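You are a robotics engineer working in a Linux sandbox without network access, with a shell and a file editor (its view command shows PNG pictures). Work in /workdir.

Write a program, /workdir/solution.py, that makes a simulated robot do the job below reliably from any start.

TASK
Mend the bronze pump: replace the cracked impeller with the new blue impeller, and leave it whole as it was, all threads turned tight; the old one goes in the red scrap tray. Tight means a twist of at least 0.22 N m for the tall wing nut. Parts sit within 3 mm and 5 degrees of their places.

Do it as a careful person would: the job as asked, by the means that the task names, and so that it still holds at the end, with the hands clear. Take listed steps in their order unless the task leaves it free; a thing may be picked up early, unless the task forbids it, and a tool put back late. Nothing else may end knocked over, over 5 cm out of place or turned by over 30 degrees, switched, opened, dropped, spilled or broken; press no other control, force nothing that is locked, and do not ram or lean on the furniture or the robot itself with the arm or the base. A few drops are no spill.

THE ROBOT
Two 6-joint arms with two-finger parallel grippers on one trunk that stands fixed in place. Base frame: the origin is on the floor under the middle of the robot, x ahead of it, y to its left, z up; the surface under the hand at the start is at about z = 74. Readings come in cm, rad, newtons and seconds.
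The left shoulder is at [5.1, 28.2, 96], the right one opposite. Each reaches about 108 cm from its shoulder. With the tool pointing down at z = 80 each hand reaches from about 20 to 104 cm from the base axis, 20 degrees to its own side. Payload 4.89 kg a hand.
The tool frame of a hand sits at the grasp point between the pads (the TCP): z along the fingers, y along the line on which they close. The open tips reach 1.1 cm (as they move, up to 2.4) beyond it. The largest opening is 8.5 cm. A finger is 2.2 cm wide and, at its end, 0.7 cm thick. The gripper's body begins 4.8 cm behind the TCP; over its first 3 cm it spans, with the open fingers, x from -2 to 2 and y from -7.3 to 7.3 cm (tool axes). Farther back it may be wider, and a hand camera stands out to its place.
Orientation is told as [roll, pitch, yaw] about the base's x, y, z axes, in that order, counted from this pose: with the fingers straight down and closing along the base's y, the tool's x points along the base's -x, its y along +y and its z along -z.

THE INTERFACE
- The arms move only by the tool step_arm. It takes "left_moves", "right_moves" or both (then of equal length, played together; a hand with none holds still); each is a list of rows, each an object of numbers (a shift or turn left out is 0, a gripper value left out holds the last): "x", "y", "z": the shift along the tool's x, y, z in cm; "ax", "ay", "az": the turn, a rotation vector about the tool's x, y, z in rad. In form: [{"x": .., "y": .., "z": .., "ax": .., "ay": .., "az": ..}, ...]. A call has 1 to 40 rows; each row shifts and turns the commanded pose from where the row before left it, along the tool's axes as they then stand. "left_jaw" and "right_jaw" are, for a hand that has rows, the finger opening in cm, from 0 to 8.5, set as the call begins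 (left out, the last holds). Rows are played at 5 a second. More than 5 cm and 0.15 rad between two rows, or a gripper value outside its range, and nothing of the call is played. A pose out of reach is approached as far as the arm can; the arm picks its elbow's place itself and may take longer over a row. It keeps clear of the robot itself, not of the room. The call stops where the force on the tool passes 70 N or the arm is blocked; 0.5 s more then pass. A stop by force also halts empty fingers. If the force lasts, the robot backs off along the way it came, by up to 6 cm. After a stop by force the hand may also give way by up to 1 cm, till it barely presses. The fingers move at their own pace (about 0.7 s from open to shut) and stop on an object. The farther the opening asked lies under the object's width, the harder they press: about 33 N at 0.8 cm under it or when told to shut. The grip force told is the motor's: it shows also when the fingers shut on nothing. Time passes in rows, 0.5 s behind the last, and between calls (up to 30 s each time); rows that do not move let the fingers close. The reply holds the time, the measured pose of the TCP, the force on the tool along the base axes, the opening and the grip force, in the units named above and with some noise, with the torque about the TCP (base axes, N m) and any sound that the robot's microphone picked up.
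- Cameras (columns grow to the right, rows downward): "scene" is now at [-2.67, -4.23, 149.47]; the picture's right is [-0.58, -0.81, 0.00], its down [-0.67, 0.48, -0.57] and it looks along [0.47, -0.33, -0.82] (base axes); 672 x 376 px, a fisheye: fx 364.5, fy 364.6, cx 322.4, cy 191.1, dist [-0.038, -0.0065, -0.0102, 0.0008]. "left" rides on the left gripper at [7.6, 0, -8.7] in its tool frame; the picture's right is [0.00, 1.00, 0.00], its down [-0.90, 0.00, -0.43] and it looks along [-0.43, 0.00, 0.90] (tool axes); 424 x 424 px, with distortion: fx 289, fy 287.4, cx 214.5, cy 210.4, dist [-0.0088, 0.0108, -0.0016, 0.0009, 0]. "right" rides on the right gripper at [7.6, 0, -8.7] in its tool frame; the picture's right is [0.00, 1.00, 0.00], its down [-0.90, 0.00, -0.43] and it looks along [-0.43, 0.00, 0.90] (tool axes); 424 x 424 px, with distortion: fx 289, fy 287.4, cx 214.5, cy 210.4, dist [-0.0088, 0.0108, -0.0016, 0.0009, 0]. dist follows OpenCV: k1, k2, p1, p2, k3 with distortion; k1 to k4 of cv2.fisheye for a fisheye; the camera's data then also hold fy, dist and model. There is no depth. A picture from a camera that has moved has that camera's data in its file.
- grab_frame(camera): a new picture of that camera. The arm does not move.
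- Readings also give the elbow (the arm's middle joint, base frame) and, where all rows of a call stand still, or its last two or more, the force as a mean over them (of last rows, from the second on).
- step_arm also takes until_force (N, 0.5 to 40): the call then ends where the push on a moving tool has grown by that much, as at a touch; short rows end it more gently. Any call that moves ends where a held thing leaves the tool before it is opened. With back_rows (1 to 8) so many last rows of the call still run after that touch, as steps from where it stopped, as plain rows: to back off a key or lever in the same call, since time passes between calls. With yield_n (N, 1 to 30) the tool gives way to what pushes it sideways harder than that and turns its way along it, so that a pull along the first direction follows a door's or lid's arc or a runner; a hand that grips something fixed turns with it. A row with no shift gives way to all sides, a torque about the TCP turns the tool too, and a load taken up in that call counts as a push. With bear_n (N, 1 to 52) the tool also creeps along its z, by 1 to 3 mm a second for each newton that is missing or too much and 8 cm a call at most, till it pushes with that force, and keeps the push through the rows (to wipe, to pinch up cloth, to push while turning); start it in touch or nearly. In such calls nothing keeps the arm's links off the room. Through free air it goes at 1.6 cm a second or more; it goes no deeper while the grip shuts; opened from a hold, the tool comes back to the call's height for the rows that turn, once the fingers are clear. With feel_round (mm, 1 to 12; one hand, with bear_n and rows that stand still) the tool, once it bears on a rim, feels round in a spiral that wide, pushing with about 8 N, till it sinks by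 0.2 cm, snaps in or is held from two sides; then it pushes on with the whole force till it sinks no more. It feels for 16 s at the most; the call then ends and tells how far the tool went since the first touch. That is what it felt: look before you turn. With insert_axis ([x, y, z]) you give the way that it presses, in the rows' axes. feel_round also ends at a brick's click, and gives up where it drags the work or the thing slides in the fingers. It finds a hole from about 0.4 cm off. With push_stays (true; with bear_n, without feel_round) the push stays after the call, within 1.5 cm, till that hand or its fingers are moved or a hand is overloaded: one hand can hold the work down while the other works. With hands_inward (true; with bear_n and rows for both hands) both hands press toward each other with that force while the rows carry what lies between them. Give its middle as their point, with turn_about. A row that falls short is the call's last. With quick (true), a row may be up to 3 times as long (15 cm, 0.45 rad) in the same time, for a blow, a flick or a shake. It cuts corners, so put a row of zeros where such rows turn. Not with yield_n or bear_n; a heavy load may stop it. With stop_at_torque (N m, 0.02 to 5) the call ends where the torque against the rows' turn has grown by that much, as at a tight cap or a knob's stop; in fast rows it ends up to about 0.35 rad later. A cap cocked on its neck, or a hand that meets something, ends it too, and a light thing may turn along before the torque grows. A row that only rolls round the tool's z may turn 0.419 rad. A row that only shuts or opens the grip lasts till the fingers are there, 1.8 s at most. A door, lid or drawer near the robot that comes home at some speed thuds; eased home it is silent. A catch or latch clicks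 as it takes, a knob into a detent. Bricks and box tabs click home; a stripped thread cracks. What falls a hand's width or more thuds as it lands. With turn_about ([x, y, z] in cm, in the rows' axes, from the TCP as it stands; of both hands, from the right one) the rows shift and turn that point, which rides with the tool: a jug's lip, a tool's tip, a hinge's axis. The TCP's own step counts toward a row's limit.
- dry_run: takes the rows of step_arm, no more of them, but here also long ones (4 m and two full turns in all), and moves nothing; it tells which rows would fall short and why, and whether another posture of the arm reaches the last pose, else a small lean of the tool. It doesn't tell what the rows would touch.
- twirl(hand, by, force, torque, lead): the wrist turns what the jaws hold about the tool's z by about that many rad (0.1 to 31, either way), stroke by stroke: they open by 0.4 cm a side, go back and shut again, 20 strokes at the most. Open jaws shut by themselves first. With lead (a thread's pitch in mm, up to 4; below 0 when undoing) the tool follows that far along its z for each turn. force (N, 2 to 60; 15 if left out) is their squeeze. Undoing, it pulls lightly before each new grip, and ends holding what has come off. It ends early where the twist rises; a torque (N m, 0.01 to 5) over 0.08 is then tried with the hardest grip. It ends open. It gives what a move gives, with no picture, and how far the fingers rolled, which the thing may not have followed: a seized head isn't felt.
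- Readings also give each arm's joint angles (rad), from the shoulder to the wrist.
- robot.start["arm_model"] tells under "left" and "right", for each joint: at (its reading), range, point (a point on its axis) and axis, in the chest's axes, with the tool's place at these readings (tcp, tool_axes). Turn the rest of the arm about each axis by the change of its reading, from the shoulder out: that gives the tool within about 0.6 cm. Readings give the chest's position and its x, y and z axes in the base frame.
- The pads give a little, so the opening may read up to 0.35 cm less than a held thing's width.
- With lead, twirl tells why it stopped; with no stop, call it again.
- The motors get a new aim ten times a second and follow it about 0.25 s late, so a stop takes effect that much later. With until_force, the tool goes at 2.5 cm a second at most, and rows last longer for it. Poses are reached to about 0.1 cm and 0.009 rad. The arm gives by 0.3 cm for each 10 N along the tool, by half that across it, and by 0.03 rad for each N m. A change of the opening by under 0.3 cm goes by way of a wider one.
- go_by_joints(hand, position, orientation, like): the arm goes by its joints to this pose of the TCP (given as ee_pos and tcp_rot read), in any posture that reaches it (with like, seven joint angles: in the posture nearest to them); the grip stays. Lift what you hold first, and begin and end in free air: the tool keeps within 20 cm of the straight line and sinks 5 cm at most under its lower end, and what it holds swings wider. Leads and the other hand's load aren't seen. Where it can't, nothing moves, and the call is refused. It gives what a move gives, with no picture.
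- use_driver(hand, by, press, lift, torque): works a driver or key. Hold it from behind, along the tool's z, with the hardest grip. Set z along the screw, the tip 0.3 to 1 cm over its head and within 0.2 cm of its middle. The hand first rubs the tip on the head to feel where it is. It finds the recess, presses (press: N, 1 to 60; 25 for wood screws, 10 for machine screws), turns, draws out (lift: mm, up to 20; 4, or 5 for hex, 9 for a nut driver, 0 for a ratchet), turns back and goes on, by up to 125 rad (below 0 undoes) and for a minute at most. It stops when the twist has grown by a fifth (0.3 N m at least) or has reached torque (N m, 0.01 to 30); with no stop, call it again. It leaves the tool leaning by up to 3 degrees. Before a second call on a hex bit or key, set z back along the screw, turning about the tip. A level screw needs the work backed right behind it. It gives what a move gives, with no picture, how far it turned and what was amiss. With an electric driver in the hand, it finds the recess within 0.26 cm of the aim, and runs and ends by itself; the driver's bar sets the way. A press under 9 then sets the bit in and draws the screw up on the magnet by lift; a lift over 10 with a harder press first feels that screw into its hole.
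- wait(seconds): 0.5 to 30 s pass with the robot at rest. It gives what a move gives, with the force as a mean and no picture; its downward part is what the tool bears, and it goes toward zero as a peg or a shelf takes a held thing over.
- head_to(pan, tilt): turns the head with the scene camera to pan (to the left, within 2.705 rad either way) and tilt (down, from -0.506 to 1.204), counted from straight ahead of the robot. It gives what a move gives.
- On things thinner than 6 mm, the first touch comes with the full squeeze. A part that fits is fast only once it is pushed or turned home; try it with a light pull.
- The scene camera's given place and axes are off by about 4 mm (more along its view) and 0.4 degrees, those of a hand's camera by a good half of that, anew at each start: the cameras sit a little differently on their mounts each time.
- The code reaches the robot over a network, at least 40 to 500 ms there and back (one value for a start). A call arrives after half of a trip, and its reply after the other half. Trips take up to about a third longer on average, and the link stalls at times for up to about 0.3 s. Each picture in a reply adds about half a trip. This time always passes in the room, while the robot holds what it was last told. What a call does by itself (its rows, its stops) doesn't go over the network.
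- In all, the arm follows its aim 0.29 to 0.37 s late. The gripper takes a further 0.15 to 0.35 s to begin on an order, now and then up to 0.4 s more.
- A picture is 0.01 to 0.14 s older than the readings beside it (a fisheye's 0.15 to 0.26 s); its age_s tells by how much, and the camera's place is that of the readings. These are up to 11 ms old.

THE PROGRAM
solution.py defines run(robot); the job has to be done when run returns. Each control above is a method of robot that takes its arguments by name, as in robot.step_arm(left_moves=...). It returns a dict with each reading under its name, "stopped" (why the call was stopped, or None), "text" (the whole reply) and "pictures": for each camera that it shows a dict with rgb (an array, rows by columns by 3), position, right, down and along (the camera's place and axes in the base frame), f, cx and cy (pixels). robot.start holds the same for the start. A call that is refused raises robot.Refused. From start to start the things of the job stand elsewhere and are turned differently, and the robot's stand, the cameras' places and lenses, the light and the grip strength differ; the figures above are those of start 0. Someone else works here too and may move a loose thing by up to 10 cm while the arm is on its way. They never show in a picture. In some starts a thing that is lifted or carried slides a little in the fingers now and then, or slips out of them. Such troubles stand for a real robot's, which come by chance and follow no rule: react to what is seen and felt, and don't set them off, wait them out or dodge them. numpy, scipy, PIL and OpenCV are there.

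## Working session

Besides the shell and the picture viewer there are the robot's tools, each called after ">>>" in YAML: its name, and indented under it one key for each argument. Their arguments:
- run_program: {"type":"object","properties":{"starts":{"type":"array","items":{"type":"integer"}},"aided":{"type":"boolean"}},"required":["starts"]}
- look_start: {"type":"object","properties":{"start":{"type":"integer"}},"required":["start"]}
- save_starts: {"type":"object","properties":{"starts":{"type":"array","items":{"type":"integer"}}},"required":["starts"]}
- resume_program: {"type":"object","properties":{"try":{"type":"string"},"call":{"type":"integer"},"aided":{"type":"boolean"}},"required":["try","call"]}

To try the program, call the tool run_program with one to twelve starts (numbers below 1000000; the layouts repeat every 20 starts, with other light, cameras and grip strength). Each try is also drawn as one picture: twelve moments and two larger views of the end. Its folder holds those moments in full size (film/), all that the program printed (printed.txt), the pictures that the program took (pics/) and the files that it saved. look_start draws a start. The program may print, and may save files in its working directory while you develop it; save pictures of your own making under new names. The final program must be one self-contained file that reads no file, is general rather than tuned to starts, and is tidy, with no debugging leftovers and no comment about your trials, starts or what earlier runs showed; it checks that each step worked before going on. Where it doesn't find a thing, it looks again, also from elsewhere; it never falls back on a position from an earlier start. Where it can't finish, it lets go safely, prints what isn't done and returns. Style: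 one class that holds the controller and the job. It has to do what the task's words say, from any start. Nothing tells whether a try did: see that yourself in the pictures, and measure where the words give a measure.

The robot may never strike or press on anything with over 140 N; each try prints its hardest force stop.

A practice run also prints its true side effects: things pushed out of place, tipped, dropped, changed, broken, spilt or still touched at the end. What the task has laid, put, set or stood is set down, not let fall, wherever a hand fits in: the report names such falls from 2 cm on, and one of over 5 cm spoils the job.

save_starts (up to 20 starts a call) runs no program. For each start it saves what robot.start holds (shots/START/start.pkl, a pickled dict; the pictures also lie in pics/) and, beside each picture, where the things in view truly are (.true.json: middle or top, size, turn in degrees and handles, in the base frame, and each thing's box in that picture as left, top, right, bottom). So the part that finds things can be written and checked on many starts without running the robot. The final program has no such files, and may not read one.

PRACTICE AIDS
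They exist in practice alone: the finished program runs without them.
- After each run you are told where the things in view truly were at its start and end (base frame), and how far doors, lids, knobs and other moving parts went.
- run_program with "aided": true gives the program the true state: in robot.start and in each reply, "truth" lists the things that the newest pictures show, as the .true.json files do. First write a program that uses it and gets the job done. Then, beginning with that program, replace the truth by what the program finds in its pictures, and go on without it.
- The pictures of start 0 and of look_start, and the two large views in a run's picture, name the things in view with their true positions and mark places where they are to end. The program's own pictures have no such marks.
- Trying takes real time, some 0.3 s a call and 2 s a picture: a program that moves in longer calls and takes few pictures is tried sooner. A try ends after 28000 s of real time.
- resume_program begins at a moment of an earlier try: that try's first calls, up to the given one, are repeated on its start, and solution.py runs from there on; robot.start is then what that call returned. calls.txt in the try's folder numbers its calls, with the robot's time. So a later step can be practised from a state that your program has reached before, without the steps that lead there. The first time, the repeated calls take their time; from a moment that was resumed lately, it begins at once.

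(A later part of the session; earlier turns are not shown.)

```bash
cd /workdir && ls && cat mk.sh && wc -l src/*.py && cat src/a_geom.py
```

```text
dev
mk.sh
pics
runs
shots
solution.py
src
start0
#!/bin/sh
cd /workdir
if [ "$1" = final ]; then cat src/[a-z]_*.py > solution.py; else cat src/[a-y]_*.py dev/dbg.py $@ > solution.py; fi
python3 -c "import solution" && wc -l solution.py
  266 src/a_geom.py
  343 src/b_see.py
  128 src/c_move.py
  142 src/d_find.py
  215 src/e_handle.py
  218 src/f_job.py
    4 src/z_run.py
 1316 total
"""Mend the bronze pump: swap its cracked impeller for the new one and close it up tight.

Things are found by fitting the edges of simple solid models to the pictures.
Lengths are in cm and angles in rad. A "frame" is a 4 x 4 matrix; a "pose" of the
hand is [x, y, z, roll, pitch, yaw], as the robot reads it.
"""
from functools import lru_cache, partial
from itertools import product
from types import SimpleNamespace

import cv2
import numpy as np
from numpy.linalg import inv, norm
from scipy.optimize import least_squares
from scipy.spatial import ConvexHull
from scipy.spatial.transform import Rotation

PI = np.pi
OTHER = {"left": "right", "right": "left"}
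FINGERS_DOWN = np.diag([-1.0, 1.0, -1.0])
UP, STILL = np.array([0, 0, 1.0, 0, 0, 0]), np.zeros(6)
X, Y, Z, ROLL, PITCH, YAW = range(6)
ON_LEVEL, UPRIGHT, FREE = (X, Y, YAW), (X, Y, Z, YAW), tuple(range(6))

TABLE_HEIGHT = 74.0     # the first guess; it is measured along with the hand camera's mount
SAFE_HEIGHT = 30.0      # of the TCP over the table: above all that stands there
REST_HEIGHT = 64.0      # of a hand that keeps out of the way
REACH = 88.0            # from an arm's first axis, with the fingers down at the table
ARM_SPAN, WRIST_LINK, WRIST_ASIDE, WRIST_BEHIND = 80.3, 10.0, 13.3, 24.2
SWING = PI / 2          # a stroke on a nut rolls the hand from this yaw to its opposite
CAMERA_PLACE, CAMERA_ALONG = np.array([7.6, 0, -8.7]), np.array([-0.435, 0, 0.9])

STUD_OFFSET, STUD_TOP, SHAFT_TOP = 4.6, 8.1, 7.25
IMPELLER_SEAT, COVER_SEAT, NUT_SEAT = 4.2, 6.6, 7.1
PLATE_TOP, TRAY_FLOOR = 0.8, 0.4
THREAD_PITCH, THREAD_TOP = 0.1, 7.7
SNUG, TIGHTEN_TO = 0.12, 0.36   # N m: where a nut meets the cover, and well over the 0.22 that counts as tight

def frame(position=(0, 0, 0), turn=(0, 0, 0)):
    result = np.eye(4)
    result[:3, :3] = Rotation.from_rotvec(turn).as_matrix()
    result[:3, 3] = position
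    return result


def carry(by, points):
    return points @ by[:3, :3].T + by[:3, 3]


def hand_frame(pose):
    result = frame(pose[:3])
    result[:3, :3] = Rotation.from_euler("xyz", pose[3:]).as_matrix() @ FINGERS_DOWN
    return result


def hand_pose(of):
    return np.r_[of[:3, 3], Rotation.from_matrix(of[:3, :3] @ FINGERS_DOWN).as_euler("xyz")]


def nudged(of, step, pivot=(0, 0, 0)):
    """A frame shifted by step[:3] and turned by step[3:] about its own point `pivot`."""
    point = carry(of, np.asarray(pivot, float))
    return frame(point + step[:3], step[3:]) @ frame(-point) @ of


def backed(pose, distance):
    """A hand's pose, drawn back along the fingers."""
    return np.r_[carry(hand_frame(pose), np.array([0, 0, -distance])), pose[3:]]


def rows_through(poses):
    """The rows, for step_arm, that lead from the first of these poses through the others."""
    steps = [inv(hand_frame(a)) @ hand_frame(b) for a, b in zip(poses, poses[1:])]
    return [np.r_[step[:3, 3], Rotation.from_matrix(step[:3, :3]).as_rotvec()] for step in steps]


def yaw_of(of):
    return np.arctan2(of[1, 0], of[0, 0])


def tilt_of(of):
    return np.arccos(np.clip(of[2, 2], -1, 1))


def slant_of(tool):
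    """How far a hand's fingers point away from straight down."""
    return PI - tilt_of(tool)


def set_on(shape, turned, spot=(0, 0, 0)):
    """The frame of a shape, turned like this, that rests on a level with its middle over `spot`, a point of the level."""
    return frame(spot - np.r_[carry(turned, shape.middle)[:2], carry(turned, shape.corners)[:, 2].min()]) @ turned


def alike(thing, at):
    """All the frames at which a thing looks as it does at this one."""
    return [at @ frame(turn=(0, 0, turn)) for turn in np.arange(0, 2 * PI - 0.01, thing.period)]


def wrap(angle, period):
    return (angle + period / 2) % period - period / 2


def ring(radius, z, x=0.0, y=0.0, sides=32, phase=0.0):
    angles = phase + np.arange(sides) * 2 * PI / sides
    return np.column_stack([x + radius * np.cos(angles), y + radius * np.sin(angles), np.full(sides, z)])


def prism(outline, bottom, top):
    return np.array([[*point[:2], z] for point in outline for z in (bottom, top)], float)


def cylinder(radius, bottom, top, x=0.0, y=0.0, sides=32):
    return prism(ring(radius, 0, x, y, sides), bottom, top)


def rectangle(half_x, half_y, corner=0.0):
    quarters = zip((1, -1, -1, 1), (1, 1, -1, -1), range(0, 16, 4))
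    return np.vstack([ring(corner, 0, a * (half_x - corner), b * (half_y - corner), 16, k * PI / 8)[:5 if corner else 1]
                      for a, b, k in quarters])


def faces_of(solid):
    return np.unique(ConvexHull(solid).equations.round(5), axis=0)


def distance_to(solids, points):
    """How far points lie outside convex solids, given by their faces (negative inside)."""
    return np.min([(points @ faces[:, :-1].T + faces[:, -1]).max(-1) for faces in solids], axis=0)


def hidden_by(solids, points, eye):
    hidden = np.zeros(len(points), bool)
    for faces in solids:
        slope = (eye - points) @ faces[:, :3].T
        slope[slope == 0] = 1e-9
        cross = -(points @ faces[:, :3].T + faces[:, 3] + 0.02) / slope
        hidden |= np.where(slope < 0, cross, 0).max(1).clip(0) < np.where(slope > 0, cross, 1).min(1)
    return hidden


def model(solids, marks=(), spacing=0.15):
    """A union of convex solids, with closed lines marked on top faces.

    Each row of `edges` holds a point, the edge's direction there and the normals of its two faces.
    """
    def sampled(a, b, *normals):
        count = max(1, round(norm(b - a) / spacing))
        return np.array([np.r_[a + (b - a) * (i + 0.5) / count, (b - a) / norm(b - a), normals[0], normals[1]]
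                         for i in range(count)])

    faces = [faces_of(solid) for solid in solids]
    edges = []
    for index, solid in enumerate(solids):
        hull = ConvexHull(solid)
        normals = hull.equations[:, :3]
        own = np.vstack([sampled(*solid[np.delete(hull.simplices[i], k)], normals[i], normals[j])
                         for i, others in enumerate(hull.neighbors) for k, j in enumerate(others)
                         if j > i and normals[i] @ normals[j] < 0.9999])
        others = faces[:index] + faces[index + 1:]
        for a, b in ((6, 9), (9, 6)) if others else ():
            own = own[distance_to(others, own[:, :3] + 0.06 * own[:, a:a + 3] - 0.03 * own[:, b:b + 3]) > 0]
        edges.append(own)
    edges += [sampled(a, b, (0, 0, 1), (0, 0, 1)) for line in marks for a, b in zip(line, np.roll(line, 1, 0))]
    edges, corners = np.vstack(edges), np.vstack(solids)
    bend = (edges[:, 6:9] * edges[:, 9:12]).sum(1)
    middle = (corners.min(0) + corners.max(0)) / 2
    return SimpleNamespace(faces=faces, edges=edges, crisp=(bend < 0.7) | (bend > 0.9999), points=edges[::5, :3],
                           corners=corners[ConvexHull(corners).vertices], middle=middle,
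                           radius=norm(corners - middle, axis=1).max())


def flange_outline():
    return np.vstack([ring(3.6, 0, sides=64), ring(1.0, 0, STUD_OFFSET), ring(1.0, 0, -STUD_OFFSET)])


def pump_model():
    outline = flange_outline()
    below = [prism(rectangle(7.5, 5.5), 0, PLATE_TOP), cylinder(2.9, PLATE_TOP, 3.4, sides=16)]
    pipes = [cylinder(radius, side * start, side * end, sides=24)[:, [0, 2, 1]] + [0, 0, 5.0]
             for radius, start, end in ((1.2, 3.0, 5.37), (1.4, 5.37, 6.0)) for side in (1, -1)]
    studs = [cylinder(0.29, COVER_SEAT, 8.0, x, sides=12) for x in (STUD_OFFSET, -STUD_OFFSET)]
    pump = model(below + pipes + studs + [prism(outline, 3.4, COVER_SEAT)], [ring(2.86, COVER_SEAT, sides=64)], 0.25)
    rim = [(3.6 * np.cos(a), 3.6 * np.sin(a)) for a in np.radians([56, 73, 90])]
    walls = [[(2.86, 0), (5.6, 0), (5.2, 0.8), (2.55, 2.6), (2.55, 1.6)], [(2.55, 1.6), (2.55, 2.6), rim[0], (1.4, 2.65)],
             [(1.4, 2.65), *rim, (0, 2.9)]]
    hollow = [prism(wall, IMPELLER_SEAT, COVER_SEAT) * [a, b, 1] for wall in walls for a in (1, -1) for b in (1, -1)]
    hollow += [prism(outline, 3.4, IMPELLER_SEAT), cylinder(0.5, IMPELLER_SEAT, SHAFT_TOP, sides=8)]
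    pump.faces[-1:] = [faces_of(solid) for solid in hollow]
    return pump


def cover_model():
    return model([prism(flange_outline(), 0, 0.5), cylinder(1.4, 0.5, 1.2), cylinder(1.65, 1.2, 1.72)],
                 [ring(0.37, 0.5, x, sides=12) for x in (STUD_OFFSET, -STUD_OFFSET)])


def nut_model():
    outline = [(0.5, 1.12), (1.19, 1.32), (1.79, 2.04), (1.7, 2.82), (0.92, 2.83), (0.44, 1.62)]
    wing = prism(outline, -0.18, 0.18)[:, [0, 2, 1]]
    return model([cylinder(0.8, 0, 0.32, sides=24), cylinder(0.6, 0.32, 1.58, sides=24), wing, wing * [-1, 1, 1]],
                 [ring(0.34, 1.58, sides=12)], spacing=0.1)


def impeller_model():
    vane = [prism([(0.9, -0.18), (1.8, -0.08), (1.71, 0.28), (0.9, 0.18)], 0, 2.35),
            prism([(1.8, -0.08), (2.53, 0.28), (2.37, 0.6), (1.71, 0.28)], 0, 2.35),
            cylinder(0.26, 0, 2.35, 2.44, 0.44, sides=10)]
    vanes = [carry(frame(turn=(0, 0, k * PI / 3)), solid) for k in range(6) for solid in vane]
    return model([cylinder(1.1, 0, 3.6)] + vanes, [ring(0.8, 3.6), ring(0.62, 3.6, sides=6, phase=PI / 2)])


def tray_model():
    walls = [prism(rectangle(0.15, 5.6) + [side * 5.35, 0, 0], 0, 3.2) for side in (1, -1)]
    walls += [prism(rectangle(4.6, 0.15) + [0, side * 6.35, 0], 0, 3.2) for side in (1, -1)]
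    outline = rectangle(5.5, 6.5, corner=1.0)
    tray = model([prism(outline, 0, 3.2)], spacing=0.3)
    tray.faces = [faces_of(solid) for solid in walls + [prism(outline, 0, TRAY_FLOOR)]]
    return tray


def leaflet_model():
    def panel(left, right, low, high):
        return np.array([(-9.65 + 15.35 * up, y, 26.5 * up) for y, up in
                         ((left, low), (right, low), (right, high), (left, high))])

    stand = prism([(-9.65, 0), (5.7, 26.5), (9.65, 0)], -21, 21)[:, [0, 2, 1]]
    return model([stand], [panel(6.7, -6.7, 0.03, 0.895), panel(20, -20, 0.465, 0.895), panel(-7.4, -19.3, 0.07, 0.373)], 0.6)


def finger_reach(opening):
    """How far the finger tips reach beyond the TCP."""
    return np.interp(opening, (2.0, 2.8, 3.6, 5.0, 7.0, 8.5), (2.41, 2.37, 2.28, 2.09, 1.62, 1.07))


@lru_cache(maxsize=256)
def hand_model(opening):
    """Fingers and their links, then the gripper's body and the camera, in the tool's axes."""
    tip, pad = finger_reach(opening), opening / 2
    finger = [(pad, tip), (pad + 0.75, tip), (pad + 1.4, tip - 2.0), (pad + 1.5, tip - 3.8), (pad, tip - 3.8)]
    link = [(pad, tip - 3.8), (pad + 1.6, tip - 3.6), (pad + 3.2, tip - 5.2), (pad / 2 + 5.2, -7.8), (0, -7.8),
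            (0, -4.8)]
    side = [prism(finger, -1.1, 1.1)[:, [2, 0, 1]], prism(link, -1.9, 1.9)[:, [2, 0, 1]]]
    body = [prism(rectangle(4.4, 5.2), -12, -7.4), cylinder(6.6, -31, -11, sides=8),
            prism(rectangle(2.2, 2.4) + [7.6, 0, 0], -12, -7.4)]
    solids = side + [solid * [1, -1, 1] for solid in side] + body
    return SimpleNamespace(solids=solids, faces=[faces_of(solid) for solid in solids], points=np.vstack(solids))


def way_to_take(width, jaw, pinch, axes, pull=5, height=None, yaw=None):
    """A grip across this `width` of a part, at `pinch` over its foot, closing along one of these `axes` of the part.

    `jaw` holds the open and the shut setting; `pull` is the hardest that the part is lifted with (N). From straight
    above, the TCP is at `height` over the foot and the hand has this `yaw` against the part's (None: any will do).
    """
    return SimpleNamespace(width=width, open=jaw[0], shut=jaw[1], pinch=np.array([0, 0, pinch]),
                           axes=np.array(axes, float), pull=pull, height=height, yaw=yaw)


HUB = way_to_take(2.15, (3.6, 0.5), 3.2, ring(1, 0, sides=24), pull=25, height=4.9)
VANE_TIPS = way_to_take(5.45, (6.6, 4.2), 1.2, ring(1, 0, sides=6, phase=0.18), pull=15)
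KNOB = way_to_take(3.27, (4.6, 1.8), 1.46, ring(1, 0, sides=24), pull=15, height=3.05)
WING_TIPS = way_to_take(3.55, (4.8, 2.7), 2.15, [(1, 0, 0), (-1, 0, 0)], height=3.9, yaw=PI / 2)
WING_FLATS = way_to_take(0.4, (4.8, 0.0), 2.3, [(0, 1, 0), (0, -1, 0)], height=4.2, yaw=0.0)
NUT_HUB = way_to_take(1.15, (2.8, 0.0), 1.2, WING_FLATS.axes)
NUT_ENDS = way_to_take(2.83, (3.9, 1.8), 1.42, [(0, 0, 1), (0, 0, -1)])
```

```bash
cd /workdir && cat src/b_see.py src/c_move.py
```

```text
class PumpMender:
    """The arm's controller, the eyes and the job."""

    def __init__(self, robot):
        self.robot = robot
        self.setbacks = (RuntimeError, robot.Refused)
        self.state = robot.start
        self.table = TABLE_HEIGHT
        self.hand = None
        self.mounts = {}            # for each hand camera that has been calibrated: where it truly sits
        self.held = None            # the part in the fingers
        self.hold = None            # its frame in the tool's axes
        self.grip = None            # the way that it is held
        self.overview = None        # the scene camera's latest picture
        self.pinched = []           # the tool's frames of all pinches tried
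        impeller, nut = impeller_model(), nut_model()
        self.pump = self.thing("pump", pump_model(), "brass", PI)
        self.tray = self.thing("scrap tray", tray_model(), "red", PI)
        self.leaflet = self.thing("leaflet", leaflet_model(), None, 2 * PI)
        self.cover = self.thing("cover", cover_model(), "brass", PI, [KNOB], (0, 0, COVER_SEAT))
        self.old, self.new = (self.thing(name, impeller, colour, PI / 3, [HUB, VANE_TIPS], (0, 0, IMPELLER_SEAT),
                                         [(tilt, 0, -0.18) for tilt in (PI / 2, 2.36, PI)])
                              for name, colour in (("old impeller", "black"), ("new impeller", "blue")))
        self.nuts = [self.thing(name, nut, None, PI, [WING_TIPS, NUT_HUB, NUT_ENDS], (x, 0, NUT_SEAT),
                                [(0, 1.12, 0), (1.73, 0, 0)])
                     for name, x in (("first wing nut", STUD_OFFSET), ("second wing nut", -STUD_OFFSET))]
        self.parts = [self.cover, self.old, self.new] + self.nuts
        self.things = [self.pump, self.tray, self.leaflet] + self.parts
        for part in self.parts:
            part.fitted = part is not self.new

    @staticmethod
    def thing(name, shape, colour, period, grips=(), seat=(0, 0, 0), lying=()):
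        """`period`: the turn after which it looks the same; `lying`: turns about x, y, z that it rests in when fallen.

        `frame` is where it is believed to be; a `fitted` part sits at `seat` in the pump's frame.
        `sure` is the least quality of a fit that is trusted; bare steel shows its edges poorly.
        """
        rests = [frame(turn=Rotation.from_euler("XYZ", turns).as_rotvec()) for turns in [(0, 0, 0), *lying]]
        return SimpleNamespace(name=name, shape=shape, colour=colour, period=period, rests=rests, seat=frame(seat),
                               grips=grips, grip=grips[0] if grips else None, sure=0.33 if colour else 0.13,
                               frame=None, fitted=False, astray=False)

    def base(self, hand):
        """The point of an arm's first axis that is level with its second."""
        return np.add(self.robot.start["arm_model"][hand]["point"][0], self.robot.start["chest position"])

    def stretch(self, points, hand=None):
        """How far an arm has to reach out to these points."""
        return norm(points[..., :2] - self.base(hand or self.hand)[:2], axis=-1)

    # ---------------------------------------------------------------- seeing

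    def view_of(self, picture, camera):
        """A picture made ready for fitting."""
        left, _, right = np.linalg.svd(np.column_stack([picture[axis] for axis in ("right", "down", "along")]))
        told = frame(picture["position"])
        told[:3, :3] = left @ right
        rgb = np.asarray(picture["rgb"], np.float32)
        view = SimpleNamespace(lens=picture, told=told, frame=told @ self.mounts.get(camera, np.eye(4)), fields={},
                               size=np.array(rgb.shape[1::-1]), log=cv2.GaussianBlur(np.log(rgb + 20), (0, 0), 0.8),
                               tool=np.eye(4), hand=[], fingers=[], blank=np.zeros(rgb.shape[:2], bool))
        if camera != "scene":
            hand = hand_model(self.opening())
            view.tool, view.hand, view.fingers = hand_frame(self.pose()), hand.solids[:4], hand.faces[:4]
        grey = rgb[(rgb.min(2) > 0.65 * rgb.max(2)) & (rgb.min(2) > 50)]
        white = np.median(grey, axis=0) if len(grey) else np.full(3, 128.0)
        red, green, blue = cv2.split(cv2.GaussianBlur(rgb / white.astype(np.float32), (0, 0), 0.8))
        view.colours = {"blue": (blue > 1.5 * red + 0.03) & (blue > 1.15 * green),
                        "red": (red > 1.6 * green + 0.05) & (red > 1.5 * blue) & (green < 1.5 * blue + 0.05),
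                        "brass": (red > 1.5 * blue + 0.05) & (green > 1.3 * blue) & (red > green),
                        "black": np.maximum(red, blue) < 0.42}
        return view

    def look(self, camera=None):
        camera = camera or self.hand
        return self.view_of(self.robot.grab_frame(camera=camera)["pictures"][camera], camera)

    @staticmethod
    def pixels(view, points):
        """Where points, given in the camera's axes, show in the picture."""
        lens, k = view.lens, view.lens["dist"]
        depth = np.maximum(points[..., 2], 1e-3)
        x, y = points[..., 0] / depth, points[..., 1] / depth
        square = x * x + y * y + 1e-12
        if lens["model"] == "fisheye":
            angle = np.arctan(np.sqrt(square))
            scale = angle * np.polyval([*k[3::-1], 1], angle * angle) / np.sqrt(square)
            x, y = x * scale, y * scale
        else:
            square = np.minimum(square, 2)
            scale = 1 + square * (k[0] + square * (k[1] + square * k[4])) + 2 * (k[2] * y + k[3] * x)
            x, y = x * scale + k[3] * square, y * scale + k[2] * square
        return np.stack([lens["f"] * x + lens["cx"], lens["fy"] * y + lens["cy"]], -1)

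    def frame_of(self, thing):
        if thing is self.held:
            return hand_frame(self.pose()) @ self.hold
        if thing.fitted:
            return None if self.pump.frame is None else self.pump.frame @ thing.seat
        return thing.frame

    def clearance(self, shape, at, but=()):
        """How far a shape at this frame keeps from the table and the known things (negative where they overlap)."""
        points = carry(at, shape.points)
        least = points[:, 2].min() - self.table
        for other in self.things:
            there = self.frame_of(other)
            if there is None or any(other is thing for thing in but):
                continue
            if norm(points - carry(there, other.shape.middle), axis=1).min() < other.shape.radius + 8:
                least = min(least, distance_to(other.shape.faces, carry(inv(there), points)).min(),
                            distance_to(shape.faces, carry(inv(at) @ there, other.shape.points)).min())
        return least

    def edges_seen(self, view, thing, at, limit=2000):
        """The edges that a thing shows when at this frame: points and directions, and what share of them is in view."""
        riders = [part for part in self.parts if part.fitted and thing is self.pump]
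        eye, shown, total = view.frame[:3, 3], [], 0
        for piece, offset in [(thing, np.eye(4))] + [(part, part.seat) for part in riders if part is self.cover]:
            edges = piece.shape.edges
            sight = carry(inv(at @ offset), eye) - edges[:, :3]
            one, two = (sight * edges[:, 6:9]).sum(1) > 0, (sight * edges[:, 9:12]).sum(1) > 0
            edges = edges[(one != two) | (one & piece.shape.crisp)]
            shown.append(np.hstack([carry(offset, edges[:, :3]), edges[:, 3:6] @ offset[:3, :3].T]))
        edges = np.vstack(shown)
        edges = edges[np.unique(np.linspace(0, len(edges) - 1, limit).astype(int))]
        for piece, offset in [(thing, np.eye(4))] + [(part, part.seat) for part in riders]:
            if piece is thing or piece not in (self.old, self.new) or not self.cover.fitted:
                own = carry(inv(offset), edges[:, :3])
                edges = edges[~hidden_by(piece.shape.faces, own, carry(inv(at @ offset), eye))]
        total, points = len(edges), carry(at, edges[:, :3])
        where = self.pixels(view, carry(inv(view.frame), points))
        open_to_view = ((where > 4) & (where < view.size - 5)).all(1)
        open_to_view &= ~hidden_by(view.fingers, carry(inv(view.tool), points), carry(inv(view.tool), eye))
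        for other in self.things:
            there = self.frame_of(other)
            if there is None or other is thing or any(other is part for part in riders):
                continue
            sight = (points - eye) / norm(points - eye, axis=1, keepdims=True)
            near = norm(np.cross(sight, carry(there, other.shape.middle) - eye), axis=1) < other.shape.radius
            if near.any():
                open_to_view[near] &= ~hidden_by(other.shape.faces, carry(inv(there), points[near]),
                                                 carry(inv(there), eye))
        edges = edges[open_to_view]
        return edges[:, :3], edges[:, 3:], len(edges) / max(total, 1)

    def edge_pixels(self, view, at, points, directions):
        """Where edge points show in the picture, and the edges' unit directions there."""
        to_camera = inv(view.frame) @ at
        where = self.pixels(view, carry(to_camera, points))
        along = self.pixels(view, carry(to_camera, points + 0.02 * directions)) - where
        return where, along / (norm(along, axis=1, keepdims=True) + 1e-9)

    @staticmethod
    def edge_field(view, blur):
        """For each pixel a complex number: its size tells how plain an edge is there, its angle twice the edge's."""
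        if blur not in view.fields:
            image = cv2.GaussianBlur(view.log, (0, 0), 0.3 * blur) if blur > 2 else view.log
            across, down = (cv2.Sobel(image, cv2.CV_32F, *order, scale=1 / 8) for order in ((1, 0), (0, 1)))
            xx, yy, xy = (across * across).sum(2), (down * down).sum(2), (across * down).sum(2)
            field = np.dstack([yy - xx, -2 * xy]) / (xx + yy + 0.03 ** 2)[..., None] * ~view.blank[..., None]
            field = cv2.GaussianBlur(field, (0, 0), 0.45 * blur) if blur > 1 else field
            view.fields[blur] = np.pad(field[..., 0] + 1j * field[..., 1], 1)
        return view.fields[blur]

    def agreement(self, view, where, along, blur=1):
        """How well the picture's edges bear out the given ones, from -1 to 1."""
        column, row = (np.clip(where[..., i] + 1.5, 0, view.size[i] + 1).astype(int) for i in (0, 1))
        return (self.edge_field(view, blur)[row, column] @ (along[:, 0] - 1j * along[:, 1]) ** 2).real / len(along)

    def scan(self, view, thing, starts, spread):
        """The best match among the frames `starts`, each shifted over a level grid: (score, frame)."""
        pixel = norm(carry(starts[0], thing.shape.middle) - view.frame[:3, 3]) / view.lens["f"]
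        step = max(min(thing.shape.radius / 16, 0.7), 1.2 * pixel)
        line = step * np.arange(-round(spread / step), round(spread / step) + 1)
        shifts = np.array([(x, y, 0) for x in line for y in line])
        best = (-1, starts[0])
        for at in starts:
            points, directions, share = self.edges_seen(view, thing, at, limit=260)
            if len(points) < 20:
                continue
            _, along = self.edge_pixels(view, at, points, directions)
            moved = carry(inv(view.frame) @ at, points) + (shifts @ view.frame[:3, :3])[:, None]
            scores = self.agreement(view, self.pixels(view, moved.astype(np.float32)), along, round(step / pixel))
            score = scores.max() * min(1, share / 0.7)
            if score > best[0]:
                best = (score, frame(shifts[scores.argmax()]) @ at)
        return best

    def matches(self, view, thing, at, span):
        """For a thing's edge points, the nearest picture edge within `span` pixels: (points, pixels, normals, weights)."""
        points, directions, _ = self.edges_seen(view, thing, at)
        if len(points) == 0:
            return points, np.zeros((0, 2)), np.zeros((0, 2)), np.zeros(0)
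        where, along = self.edge_pixels(view, at, points, directions)
        across = along[:, ::-1] * [-1, 1]
        offsets = np.arange(-span - 1, span + 1.01, 0.5)
        probes = where[:, None] + offsets[:, None] * across[:, None]
        profile = sum(cv2.remap(view.log, (probes + side * along[:, None]).astype(np.float32), None, cv2.INTER_CUBIC,
                                borderMode=cv2.BORDER_REPLICATE) for side in (-1, 0, 1)) / 3
        slope = norm(profile[:, 2:] - profile[:, :-2], axis=2)
        before, here, after, offsets = slope[:, :-2], slope[:, 1:-1], slope[:, 2:], offsets[2:-2]
        merit = ((here > before) & (here >= after)) * np.sqrt(np.minimum(here, 0.4)) * np.exp(-(offsets / span) ** 2)
        peak = np.arange(len(points)), merit.argmax(1)
        before, here, after = before[peak], here[peak], after[peak]
        offset = offsets[peak[1]] + 0.25 * (before - after) / np.minimum(before - 2 * here + after, -1e-6)
        where = where + offset[:, None] * across
        column, row = np.clip(where.round().astype(int), 0, view.size - 1).T
        good = (merit[peak] > 0) & (here > 0.03) & ~view.blank[row, column]
        return points[good], where[good], across[good], np.minimum(here / 0.12, 1)[good]

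    def refine(self, views, thing, at, freedom, spans=(5, 3, 2, 2), mount=None):
        """Fits a thing's frame, within the given freedom, to the views. Given a camera's mount, fits that too."""
        freedom, camera_freedom = list(freedom), 0 if mount is None else 6
        for span in spans:
            found = [self.matches(view, thing, at, span) for view in views]

            def moved(steps):
                step = np.zeros(6)
                step[freedom] = steps[:len(freedom)]
                step[3:] /= thing.shape.radius
                correction = np.eye(4) if mount is None else frame(steps[-6:-3], steps[-3:] / 30)
                return nudged(at, step, thing.shape.middle), correction

            def misses(steps):
                there, correction = moved(steps)
                return np.concatenate([0.5 * steps] + [
                    ((self.pixels(view, carry(inv(view.frame @ correction) @ there, points)) - where) * across).sum(1)
                    * weight for view, (points, where, across, weight) in zip(views, found)])

            fit = least_squares(misses, np.zeros(len(freedom) + camera_freedom), loss="cauchy", f_scale=span / 4,
                                max_nfev=12)
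            at, correction = moved(fit.x)
            if mount is not None:
                mount[:] = mount @ correction
                for view in views:
                    view.frame = view.told @ mount
        return at

    def quality(self, view, thing, at, enough=0.35):
        """How sure it is that the view shows the thing at this frame, from 0 to 1; `enough` of it must be in view."""
        points, directions, share = self.edges_seen(view, thing, at)
        if len(points) < 20:
            return 0.0
        where, along = self.edge_pixels(view, at, points, directions)
        score = self.agreement(view, where, along) * min(1, share / enough)
        if thing.colour:
            inside = cv2.fillConvexPoly(np.zeros(view.size[::-1], np.uint8), cv2.convexHull(where.astype(np.int32)), 1)
            score *= min(1, view.colours[thing.colour][inside > 0].mean() / 0.15)
        return score

    def blank_known(self, view, but):
        """Blanks the edges in a hand's view that the fingers and the known things account for."""
        blank = np.zeros(view.size[::-1], np.uint8)
        solid = [carry(view.tool, corners) for corners in view.hand]
        if self.leaflet.frame is not None:
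            solid.append(carry(self.leaflet.frame, self.leaflet.shape.edges[:, :3]))
        for points in solid:
            seen = carry(inv(view.frame), points)
            seen = seen[seen[:, 2] > 0.2 * norm(seen, axis=1)]
            if len(seen) > 2:
                cv2.fillConvexPoly(blank, cv2.convexHull(self.pixels(view, seen).astype(np.int32)), 1)
        blank[-25:] = 1
        blank = cv2.dilate(blank, np.ones((11, 11)))
        for other in self.things:
            there = self.frame_of(other)
            if other is not but and there is not None:
                points, directions, _ = self.edges_seen(view, other, there)
                ends = [self.pixels(view, carry(inv(view.frame) @ there, points + side * directions))
                        for side in (-0.15, 0.15)]
                cv2.polylines(blank, list(np.stack(ends, 1).round().astype(np.int32)), False, 1, 4)
        view.blank, view.fields = blank > 0, {}

    def resting(self, thing, spot, rest):
        """The frames of a thing that rests in this way on a level, with its middle over `spot`, a point of the level."""
        period = thing.period if abs(rest[2, 2]) > 0.999 else 2 * PI
        return [set_on(thing.shape, frame(turn=(0, 0, yaw)) @ rest, spot) for yaw in np.arange(0, period - 0.01, PI / 24)]

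    def supports(self, thing, near, radius):
        """Points round `near` that a thing may rest on: of the table, the tray, the pump's plate and its top."""
        line = np.arange(-radius, radius, min(thing.shape.radius / 4, radius / 8))
        points = np.stack(np.meshgrid(line + near[0], line + near[1], self.table), -1).reshape(-1, 3)
        points = points[(points[:, 0] > 20) & (np.minimum(*(self.stretch(points, hand) for hand in OTHER)) < REACH + 8)]
        if not thing.grip or self.pump.frame is None:
            return points
        on_pump = np.abs(carry(inv(self.pump.frame), points))
        points[(on_pump[:, :2] < (7.5, 5.5)).all(1), 2] += PLATE_TOP
        if self.tray.frame is not None:
            points[(np.abs(carry(inv(self.tray.frame), points))[:, :2] < (5.2, 6.2)).all(1), 2] += TRAY_FLOOR
        top = points[(on_pump[:, :2] / (5.8, 4.2)) ** 2 @ (1, 1) < 1] * [1, 1, 0]
        points = np.vstack([points[norm(on_pump[:, :2], axis=1) > 3],
                            top + [0, 0, self.table + (NUT_SEAT if self.cover.fitted else COVER_SEAT)]])
        for other in self.parts:
            if other.shape is thing.shape and other is not thing and self.frame_of(other) is not None:
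                points = points[norm(points - self.frame_of(other)[:3, 3], axis=1) > thing.shape.radius]
        return points

    def likely_spots(self, views, thing, points, count):
        """Those of the points, best first, over which the views show a patch of the thing's size and colour."""
        merit = np.zeros(len(points))
        for view in views:
            seen = carry(inv(view.frame), points + [0, 0, thing.shape.middle[2]])
            where, radii = self.pixels(view, seen), thing.shape.radius * view.lens["f"] / norm(seen, axis=1)
            mask = np.abs(self.edge_field(view, 1))[1:-1, 1:-1]
            if thing.colour:
                mask = view.colours[thing.colour] * (cv2.dilate(mask, np.ones((15, 15))) > 0.5)
            sums = cv2.integral(mask.astype(np.float64))

            def within(scale):
                low, high = (np.clip(where + side * scale * radii[:, None], 0, view.size).astype(int) for side in (-1, 1))
                return (sums[high[:, 1], high[:, 0]] - sums[low[:, 1], high[:, 0]] - sums[high[:, 1], low[:, 0]]
                        + sums[low[:, 1], low[:, 0]]) / (2 * radii) ** 2

            patch = 3 * within(0.4) + within(0.7) - (within(1.5) - within(1.0))
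            merit += np.sqrt(patch.clip(0)) * (seen[:, 2] > 0.4 * norm(seen, axis=1))
        spots = []
        for index in np.argsort(-merit)[:(merit > 0.14).sum()]:
            if len(spots) < count and all(norm(points[index] - spot) > thing.shape.radius for spot in spots):
                spots.append(points[index])
        return spots

    def search(self, views, thing, near=(60, 0), radius=100, count=8, fallen=False, but=()):
        """The frame round `near`, but not at the points `but`, at which the views show a thing best: (quality, frame)."""
        def rated(at, doubt):
            return np.mean(sorted(self.quality(view, thing, at, enough=0.8) for view in views)[-2:]) - doubt, at

        found, points = [(0.0, None)], self.supports(thing, near, radius)
        for point in but:
            points = points[norm((points - point)[:, :2], axis=1) > 1.5 * thing.shape.radius]
        for spot in self.likely_spots(views, thing, points, count):
            for rest in thing.rests if fallen else thing.rests[:1]:
                for view in views[-2:]:
                    _, at = self.scan(view, thing, self.resting(thing, spot, rest), 1 + thing.shape.radius / 3)
                    found.append(rated(self.refine(views, thing, at, ON_LEVEL), 0.01 * tilt_of(rest)))
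        found.sort(key=lambda entry: -entry[0])
        if fallen:
            for at in [self.refine(views, thing, at, FREE, (7, 5, 3, 2, 2)) for _, at in found[:6] if at is not None]:
                unsupported = max(0, abs(self.clearance(thing.shape, at, [thing])) - 0.15)
                found.append(rated(at, 0.06 + 0.01 * tilt_of(at) + 0.15 * unsupported))
        return max(found, key=lambda entry: entry[0])

    # ---------------------------------------------------------------- moving

    def read(self, name):
        return np.array(self.state[f"{self.hand}_{name}"], float)

    def pose(self):
        return np.r_[self.read("ee_pos"), self.read("tcp_rot")]

    def opening(self):
        return float(np.clip(self.read("grip_width"), 0, 8.5))

    def moves(self, rows):
        return {f"{self.hand}_moves": [dict(zip(("x", "y", "z", "ax", "ay", "az"), map(float, row))) for row in rows]}

    def play(self, rows, jaw=None, **options):
        """Plays rows of [shift, turn] in the tool's axes. Gives the reason if they were stopped."""
        if jaw is not None:
            options[f"{self.hand}_jaw"] = float(jaw)
        for first in range(0, len(rows), 40):
            self.state = self.robot.step_arm(**self.moves(rows[first:first + 40]), **options)
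            stopped, part = self.state["stopped"], self.held
            if part and ("left the tool" in (stopped or "") or self.opening() < self.grip.width - 0.6):
                part.frame, part.astray, self.held = self.frame_of(part), True, None
                raise RuntimeError(f"the {part.name} slipped out of the fingers")
            if stopped:
                return stopped
        return None

    def rows_to(self, *goals, pace=2.8, eased=True):
        """Rows from the measured pose through the goals, `pace` cm long on average."""
        poses = [self.pose()]
        for goal in goals:
            start, change = poses[-1], goal - poses[-1]
            count = int(max(norm(change[:3]) / pace, np.abs(change[3:]).sum() / 0.09)) + 1
            shares = np.arange(1, count + 1) / count
            poses += [start + change * share for share in ((1 - np.cos(PI * shares)) / 2 if eased else shares)]
        return rows_through(poses)

    def overreach(self, pose):
        """By how much a pose asks for more than the upper arm and the forearm span."""
        wrist, fingers = backed(pose, WRIST_BEHIND)[:3] - self.base(self.hand), hand_frame(pose)[:3, 2]
        lean = np.arctan2(fingers[:2] @ wrist[:2] / norm(wrist[:2]), -fingers[2])
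        out = np.sqrt(max(0, wrist[:2] @ wrist[:2] - WRIST_ASIDE ** 2))
        return np.hypot(out - WRIST_LINK * np.cos(lean), wrist[2] - WRIST_LINK * np.sin(lean)) - ARM_SPAN

    def within_reach(self, pose):
        """A pose, drawn in as far as the arm needs."""
        inward = np.r_[(self.base(self.hand) - pose[:3])[:2] / self.stretch(pose), 0, 0, 0, 0]
        while self.overreach(pose) > 0 and self.stretch(pose) > 30:
            pose = pose + 0.25 * inward
        return pose

    def can_reach(self, pose):
        """Whether the arm can bring the hand to this pose; for a leaning hand, the robot is asked as well."""
        if self.overreach(pose) > 0 or slant_of(hand_frame(pose)) < 0.2:
            return self.overreach(pose) <= 0
        rows = rows_through(np.vstack([np.linspace(self.pose(), backed(pose, 4), 9), pose]))
        return "fall short" not in self.robot.dry_run(**self.moves(rows))["text"]

    def move(self, *goals, jaw=None, pace=2.8):
        """Through free air."""
        stopped = self.play(self.rows_to(*goals, pace=pace) + [STILL], jaw)
        miss = np.abs(self.pose() - goals[-1])
        if stopped or miss[:3].max() > 0.8 or miss[3:].max() > 0.05:
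            raise RuntimeError(f"the hand didn't get to {goals[-1].round(1)}: {stopped or 'it fell short'}")

    def settle(self, goal):
        """Takes out what a move has left over."""
        miss = np.abs(self.pose() - goal)
        if miss[:3].max() > 0.12 or miss[3:].max() > 0.02:
            self.move(goal, pace=0.5)

    def feel_to(self, goal, force=3.0, pace=0.12):
        """Goes straight toward a pose till the push has grown by `force`. Tells whether it touched."""
        return self.play(self.rows_to(goal, pace=pace, eased=False) + [STILL], until_force=force) is not None

    def set_jaw(self, opening):
        self.play([STILL] * 4, opening)

    def gap(self, pose, opening, but=None):
        """How near the hand at this pose, with what it holds, comes to the table and the known things."""
        tool, but = hand_frame(pose), [but, self.held]
        least = self.clearance(hand_model(opening), tool, but)
        return min(least, self.clearance(self.held.shape, tool @ self.hold, but)) if self.held else least

    def travel(self, goal, jaw=None):
        """Up, across and down to a pose, no higher than it takes to clear the things on the way."""
        start, opening = self.pose(), max(self.opening(), jaw or 0)
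        if self.overreach(goal) > 0.5:
            raise RuntimeError(f"{goal[:3].round(1)} is out of the {self.hand} arm's reach")
        height = max(start[Z], goal[Z])
        margin = min(1.0, self.gap(goal, opening) - 0.1) if goal[Z] >= start[Z] - 0.5 else 1.0
        steps = 2 + int(norm(goal[:2] - start[:2]) / 1.5 + np.abs(goal - start)[3:].sum() / 0.25)
        for pose in np.linspace(start, goal, steps):
            while height < self.table + SAFE_HEIGHT and self.gap(pose + UP * (height - pose[Z]), opening) < margin:
                height += 0.5
        corners = [self.within_reach(end + UP * (height - end[Z])) for end in (start, goal) if height - end[Z] > 0.3]
        self.move(*corners, goal, jaw=jaw)

    def viewpoint(self, point, distance, yaw=0.0, pitch=0.0):
        """The hand's pose, within reach and clear of things, that has a point in the middle of its picture."""
        pose = np.array([0, 0, 0, 0, pitch, yaw])
        pose[:3] = point - carry(hand_frame(pose), CAMERA_PLACE + distance * CAMERA_ALONG)
        pose = self.within_reach(pose)
        if pose[Z] < self.table + SAFE_HEIGHT and self.gap(pose, 8.5) < 1:
            return self.viewpoint(point, distance + 2, yaw, pitch)
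        return pose

    def withdraw(self):
        """Takes the hand up, aside and high, clear of the work and of the other arm."""
        base, high = self.base(self.hand), max(self.pose()[Z], self.table + SAFE_HEIGHT)
        self.move(self.within_reach(np.r_[self.pose()[:2], high, 0, 0, 0]),
                  np.r_[base[:2] + [31, -2 * np.sign(base[Y])], self.table + REST_HEIGHT, 0, 0, 0])

    def use(self, hand):
        """Lets this hand work, with its camera calibrated; the other one keeps out of its way."""
        if hand != self.hand:
            self.hand = OTHER[hand]
            self.withdraw()
            self.hand = hand
        if hand not in self.mounts:
            self.calibrate()

    def hand_for(self, *things):
        """The hand to reach all these things with: the one at work if it well can, else the one that has it easier."""
        need = {hand: max(self.stretch(self.middle_of(thing), hand) for thing in things) for hand in OTHER}
        return self.hand if self.hand and need[self.hand] < REACH - 3 else min(OTHER, key=need.get)
```

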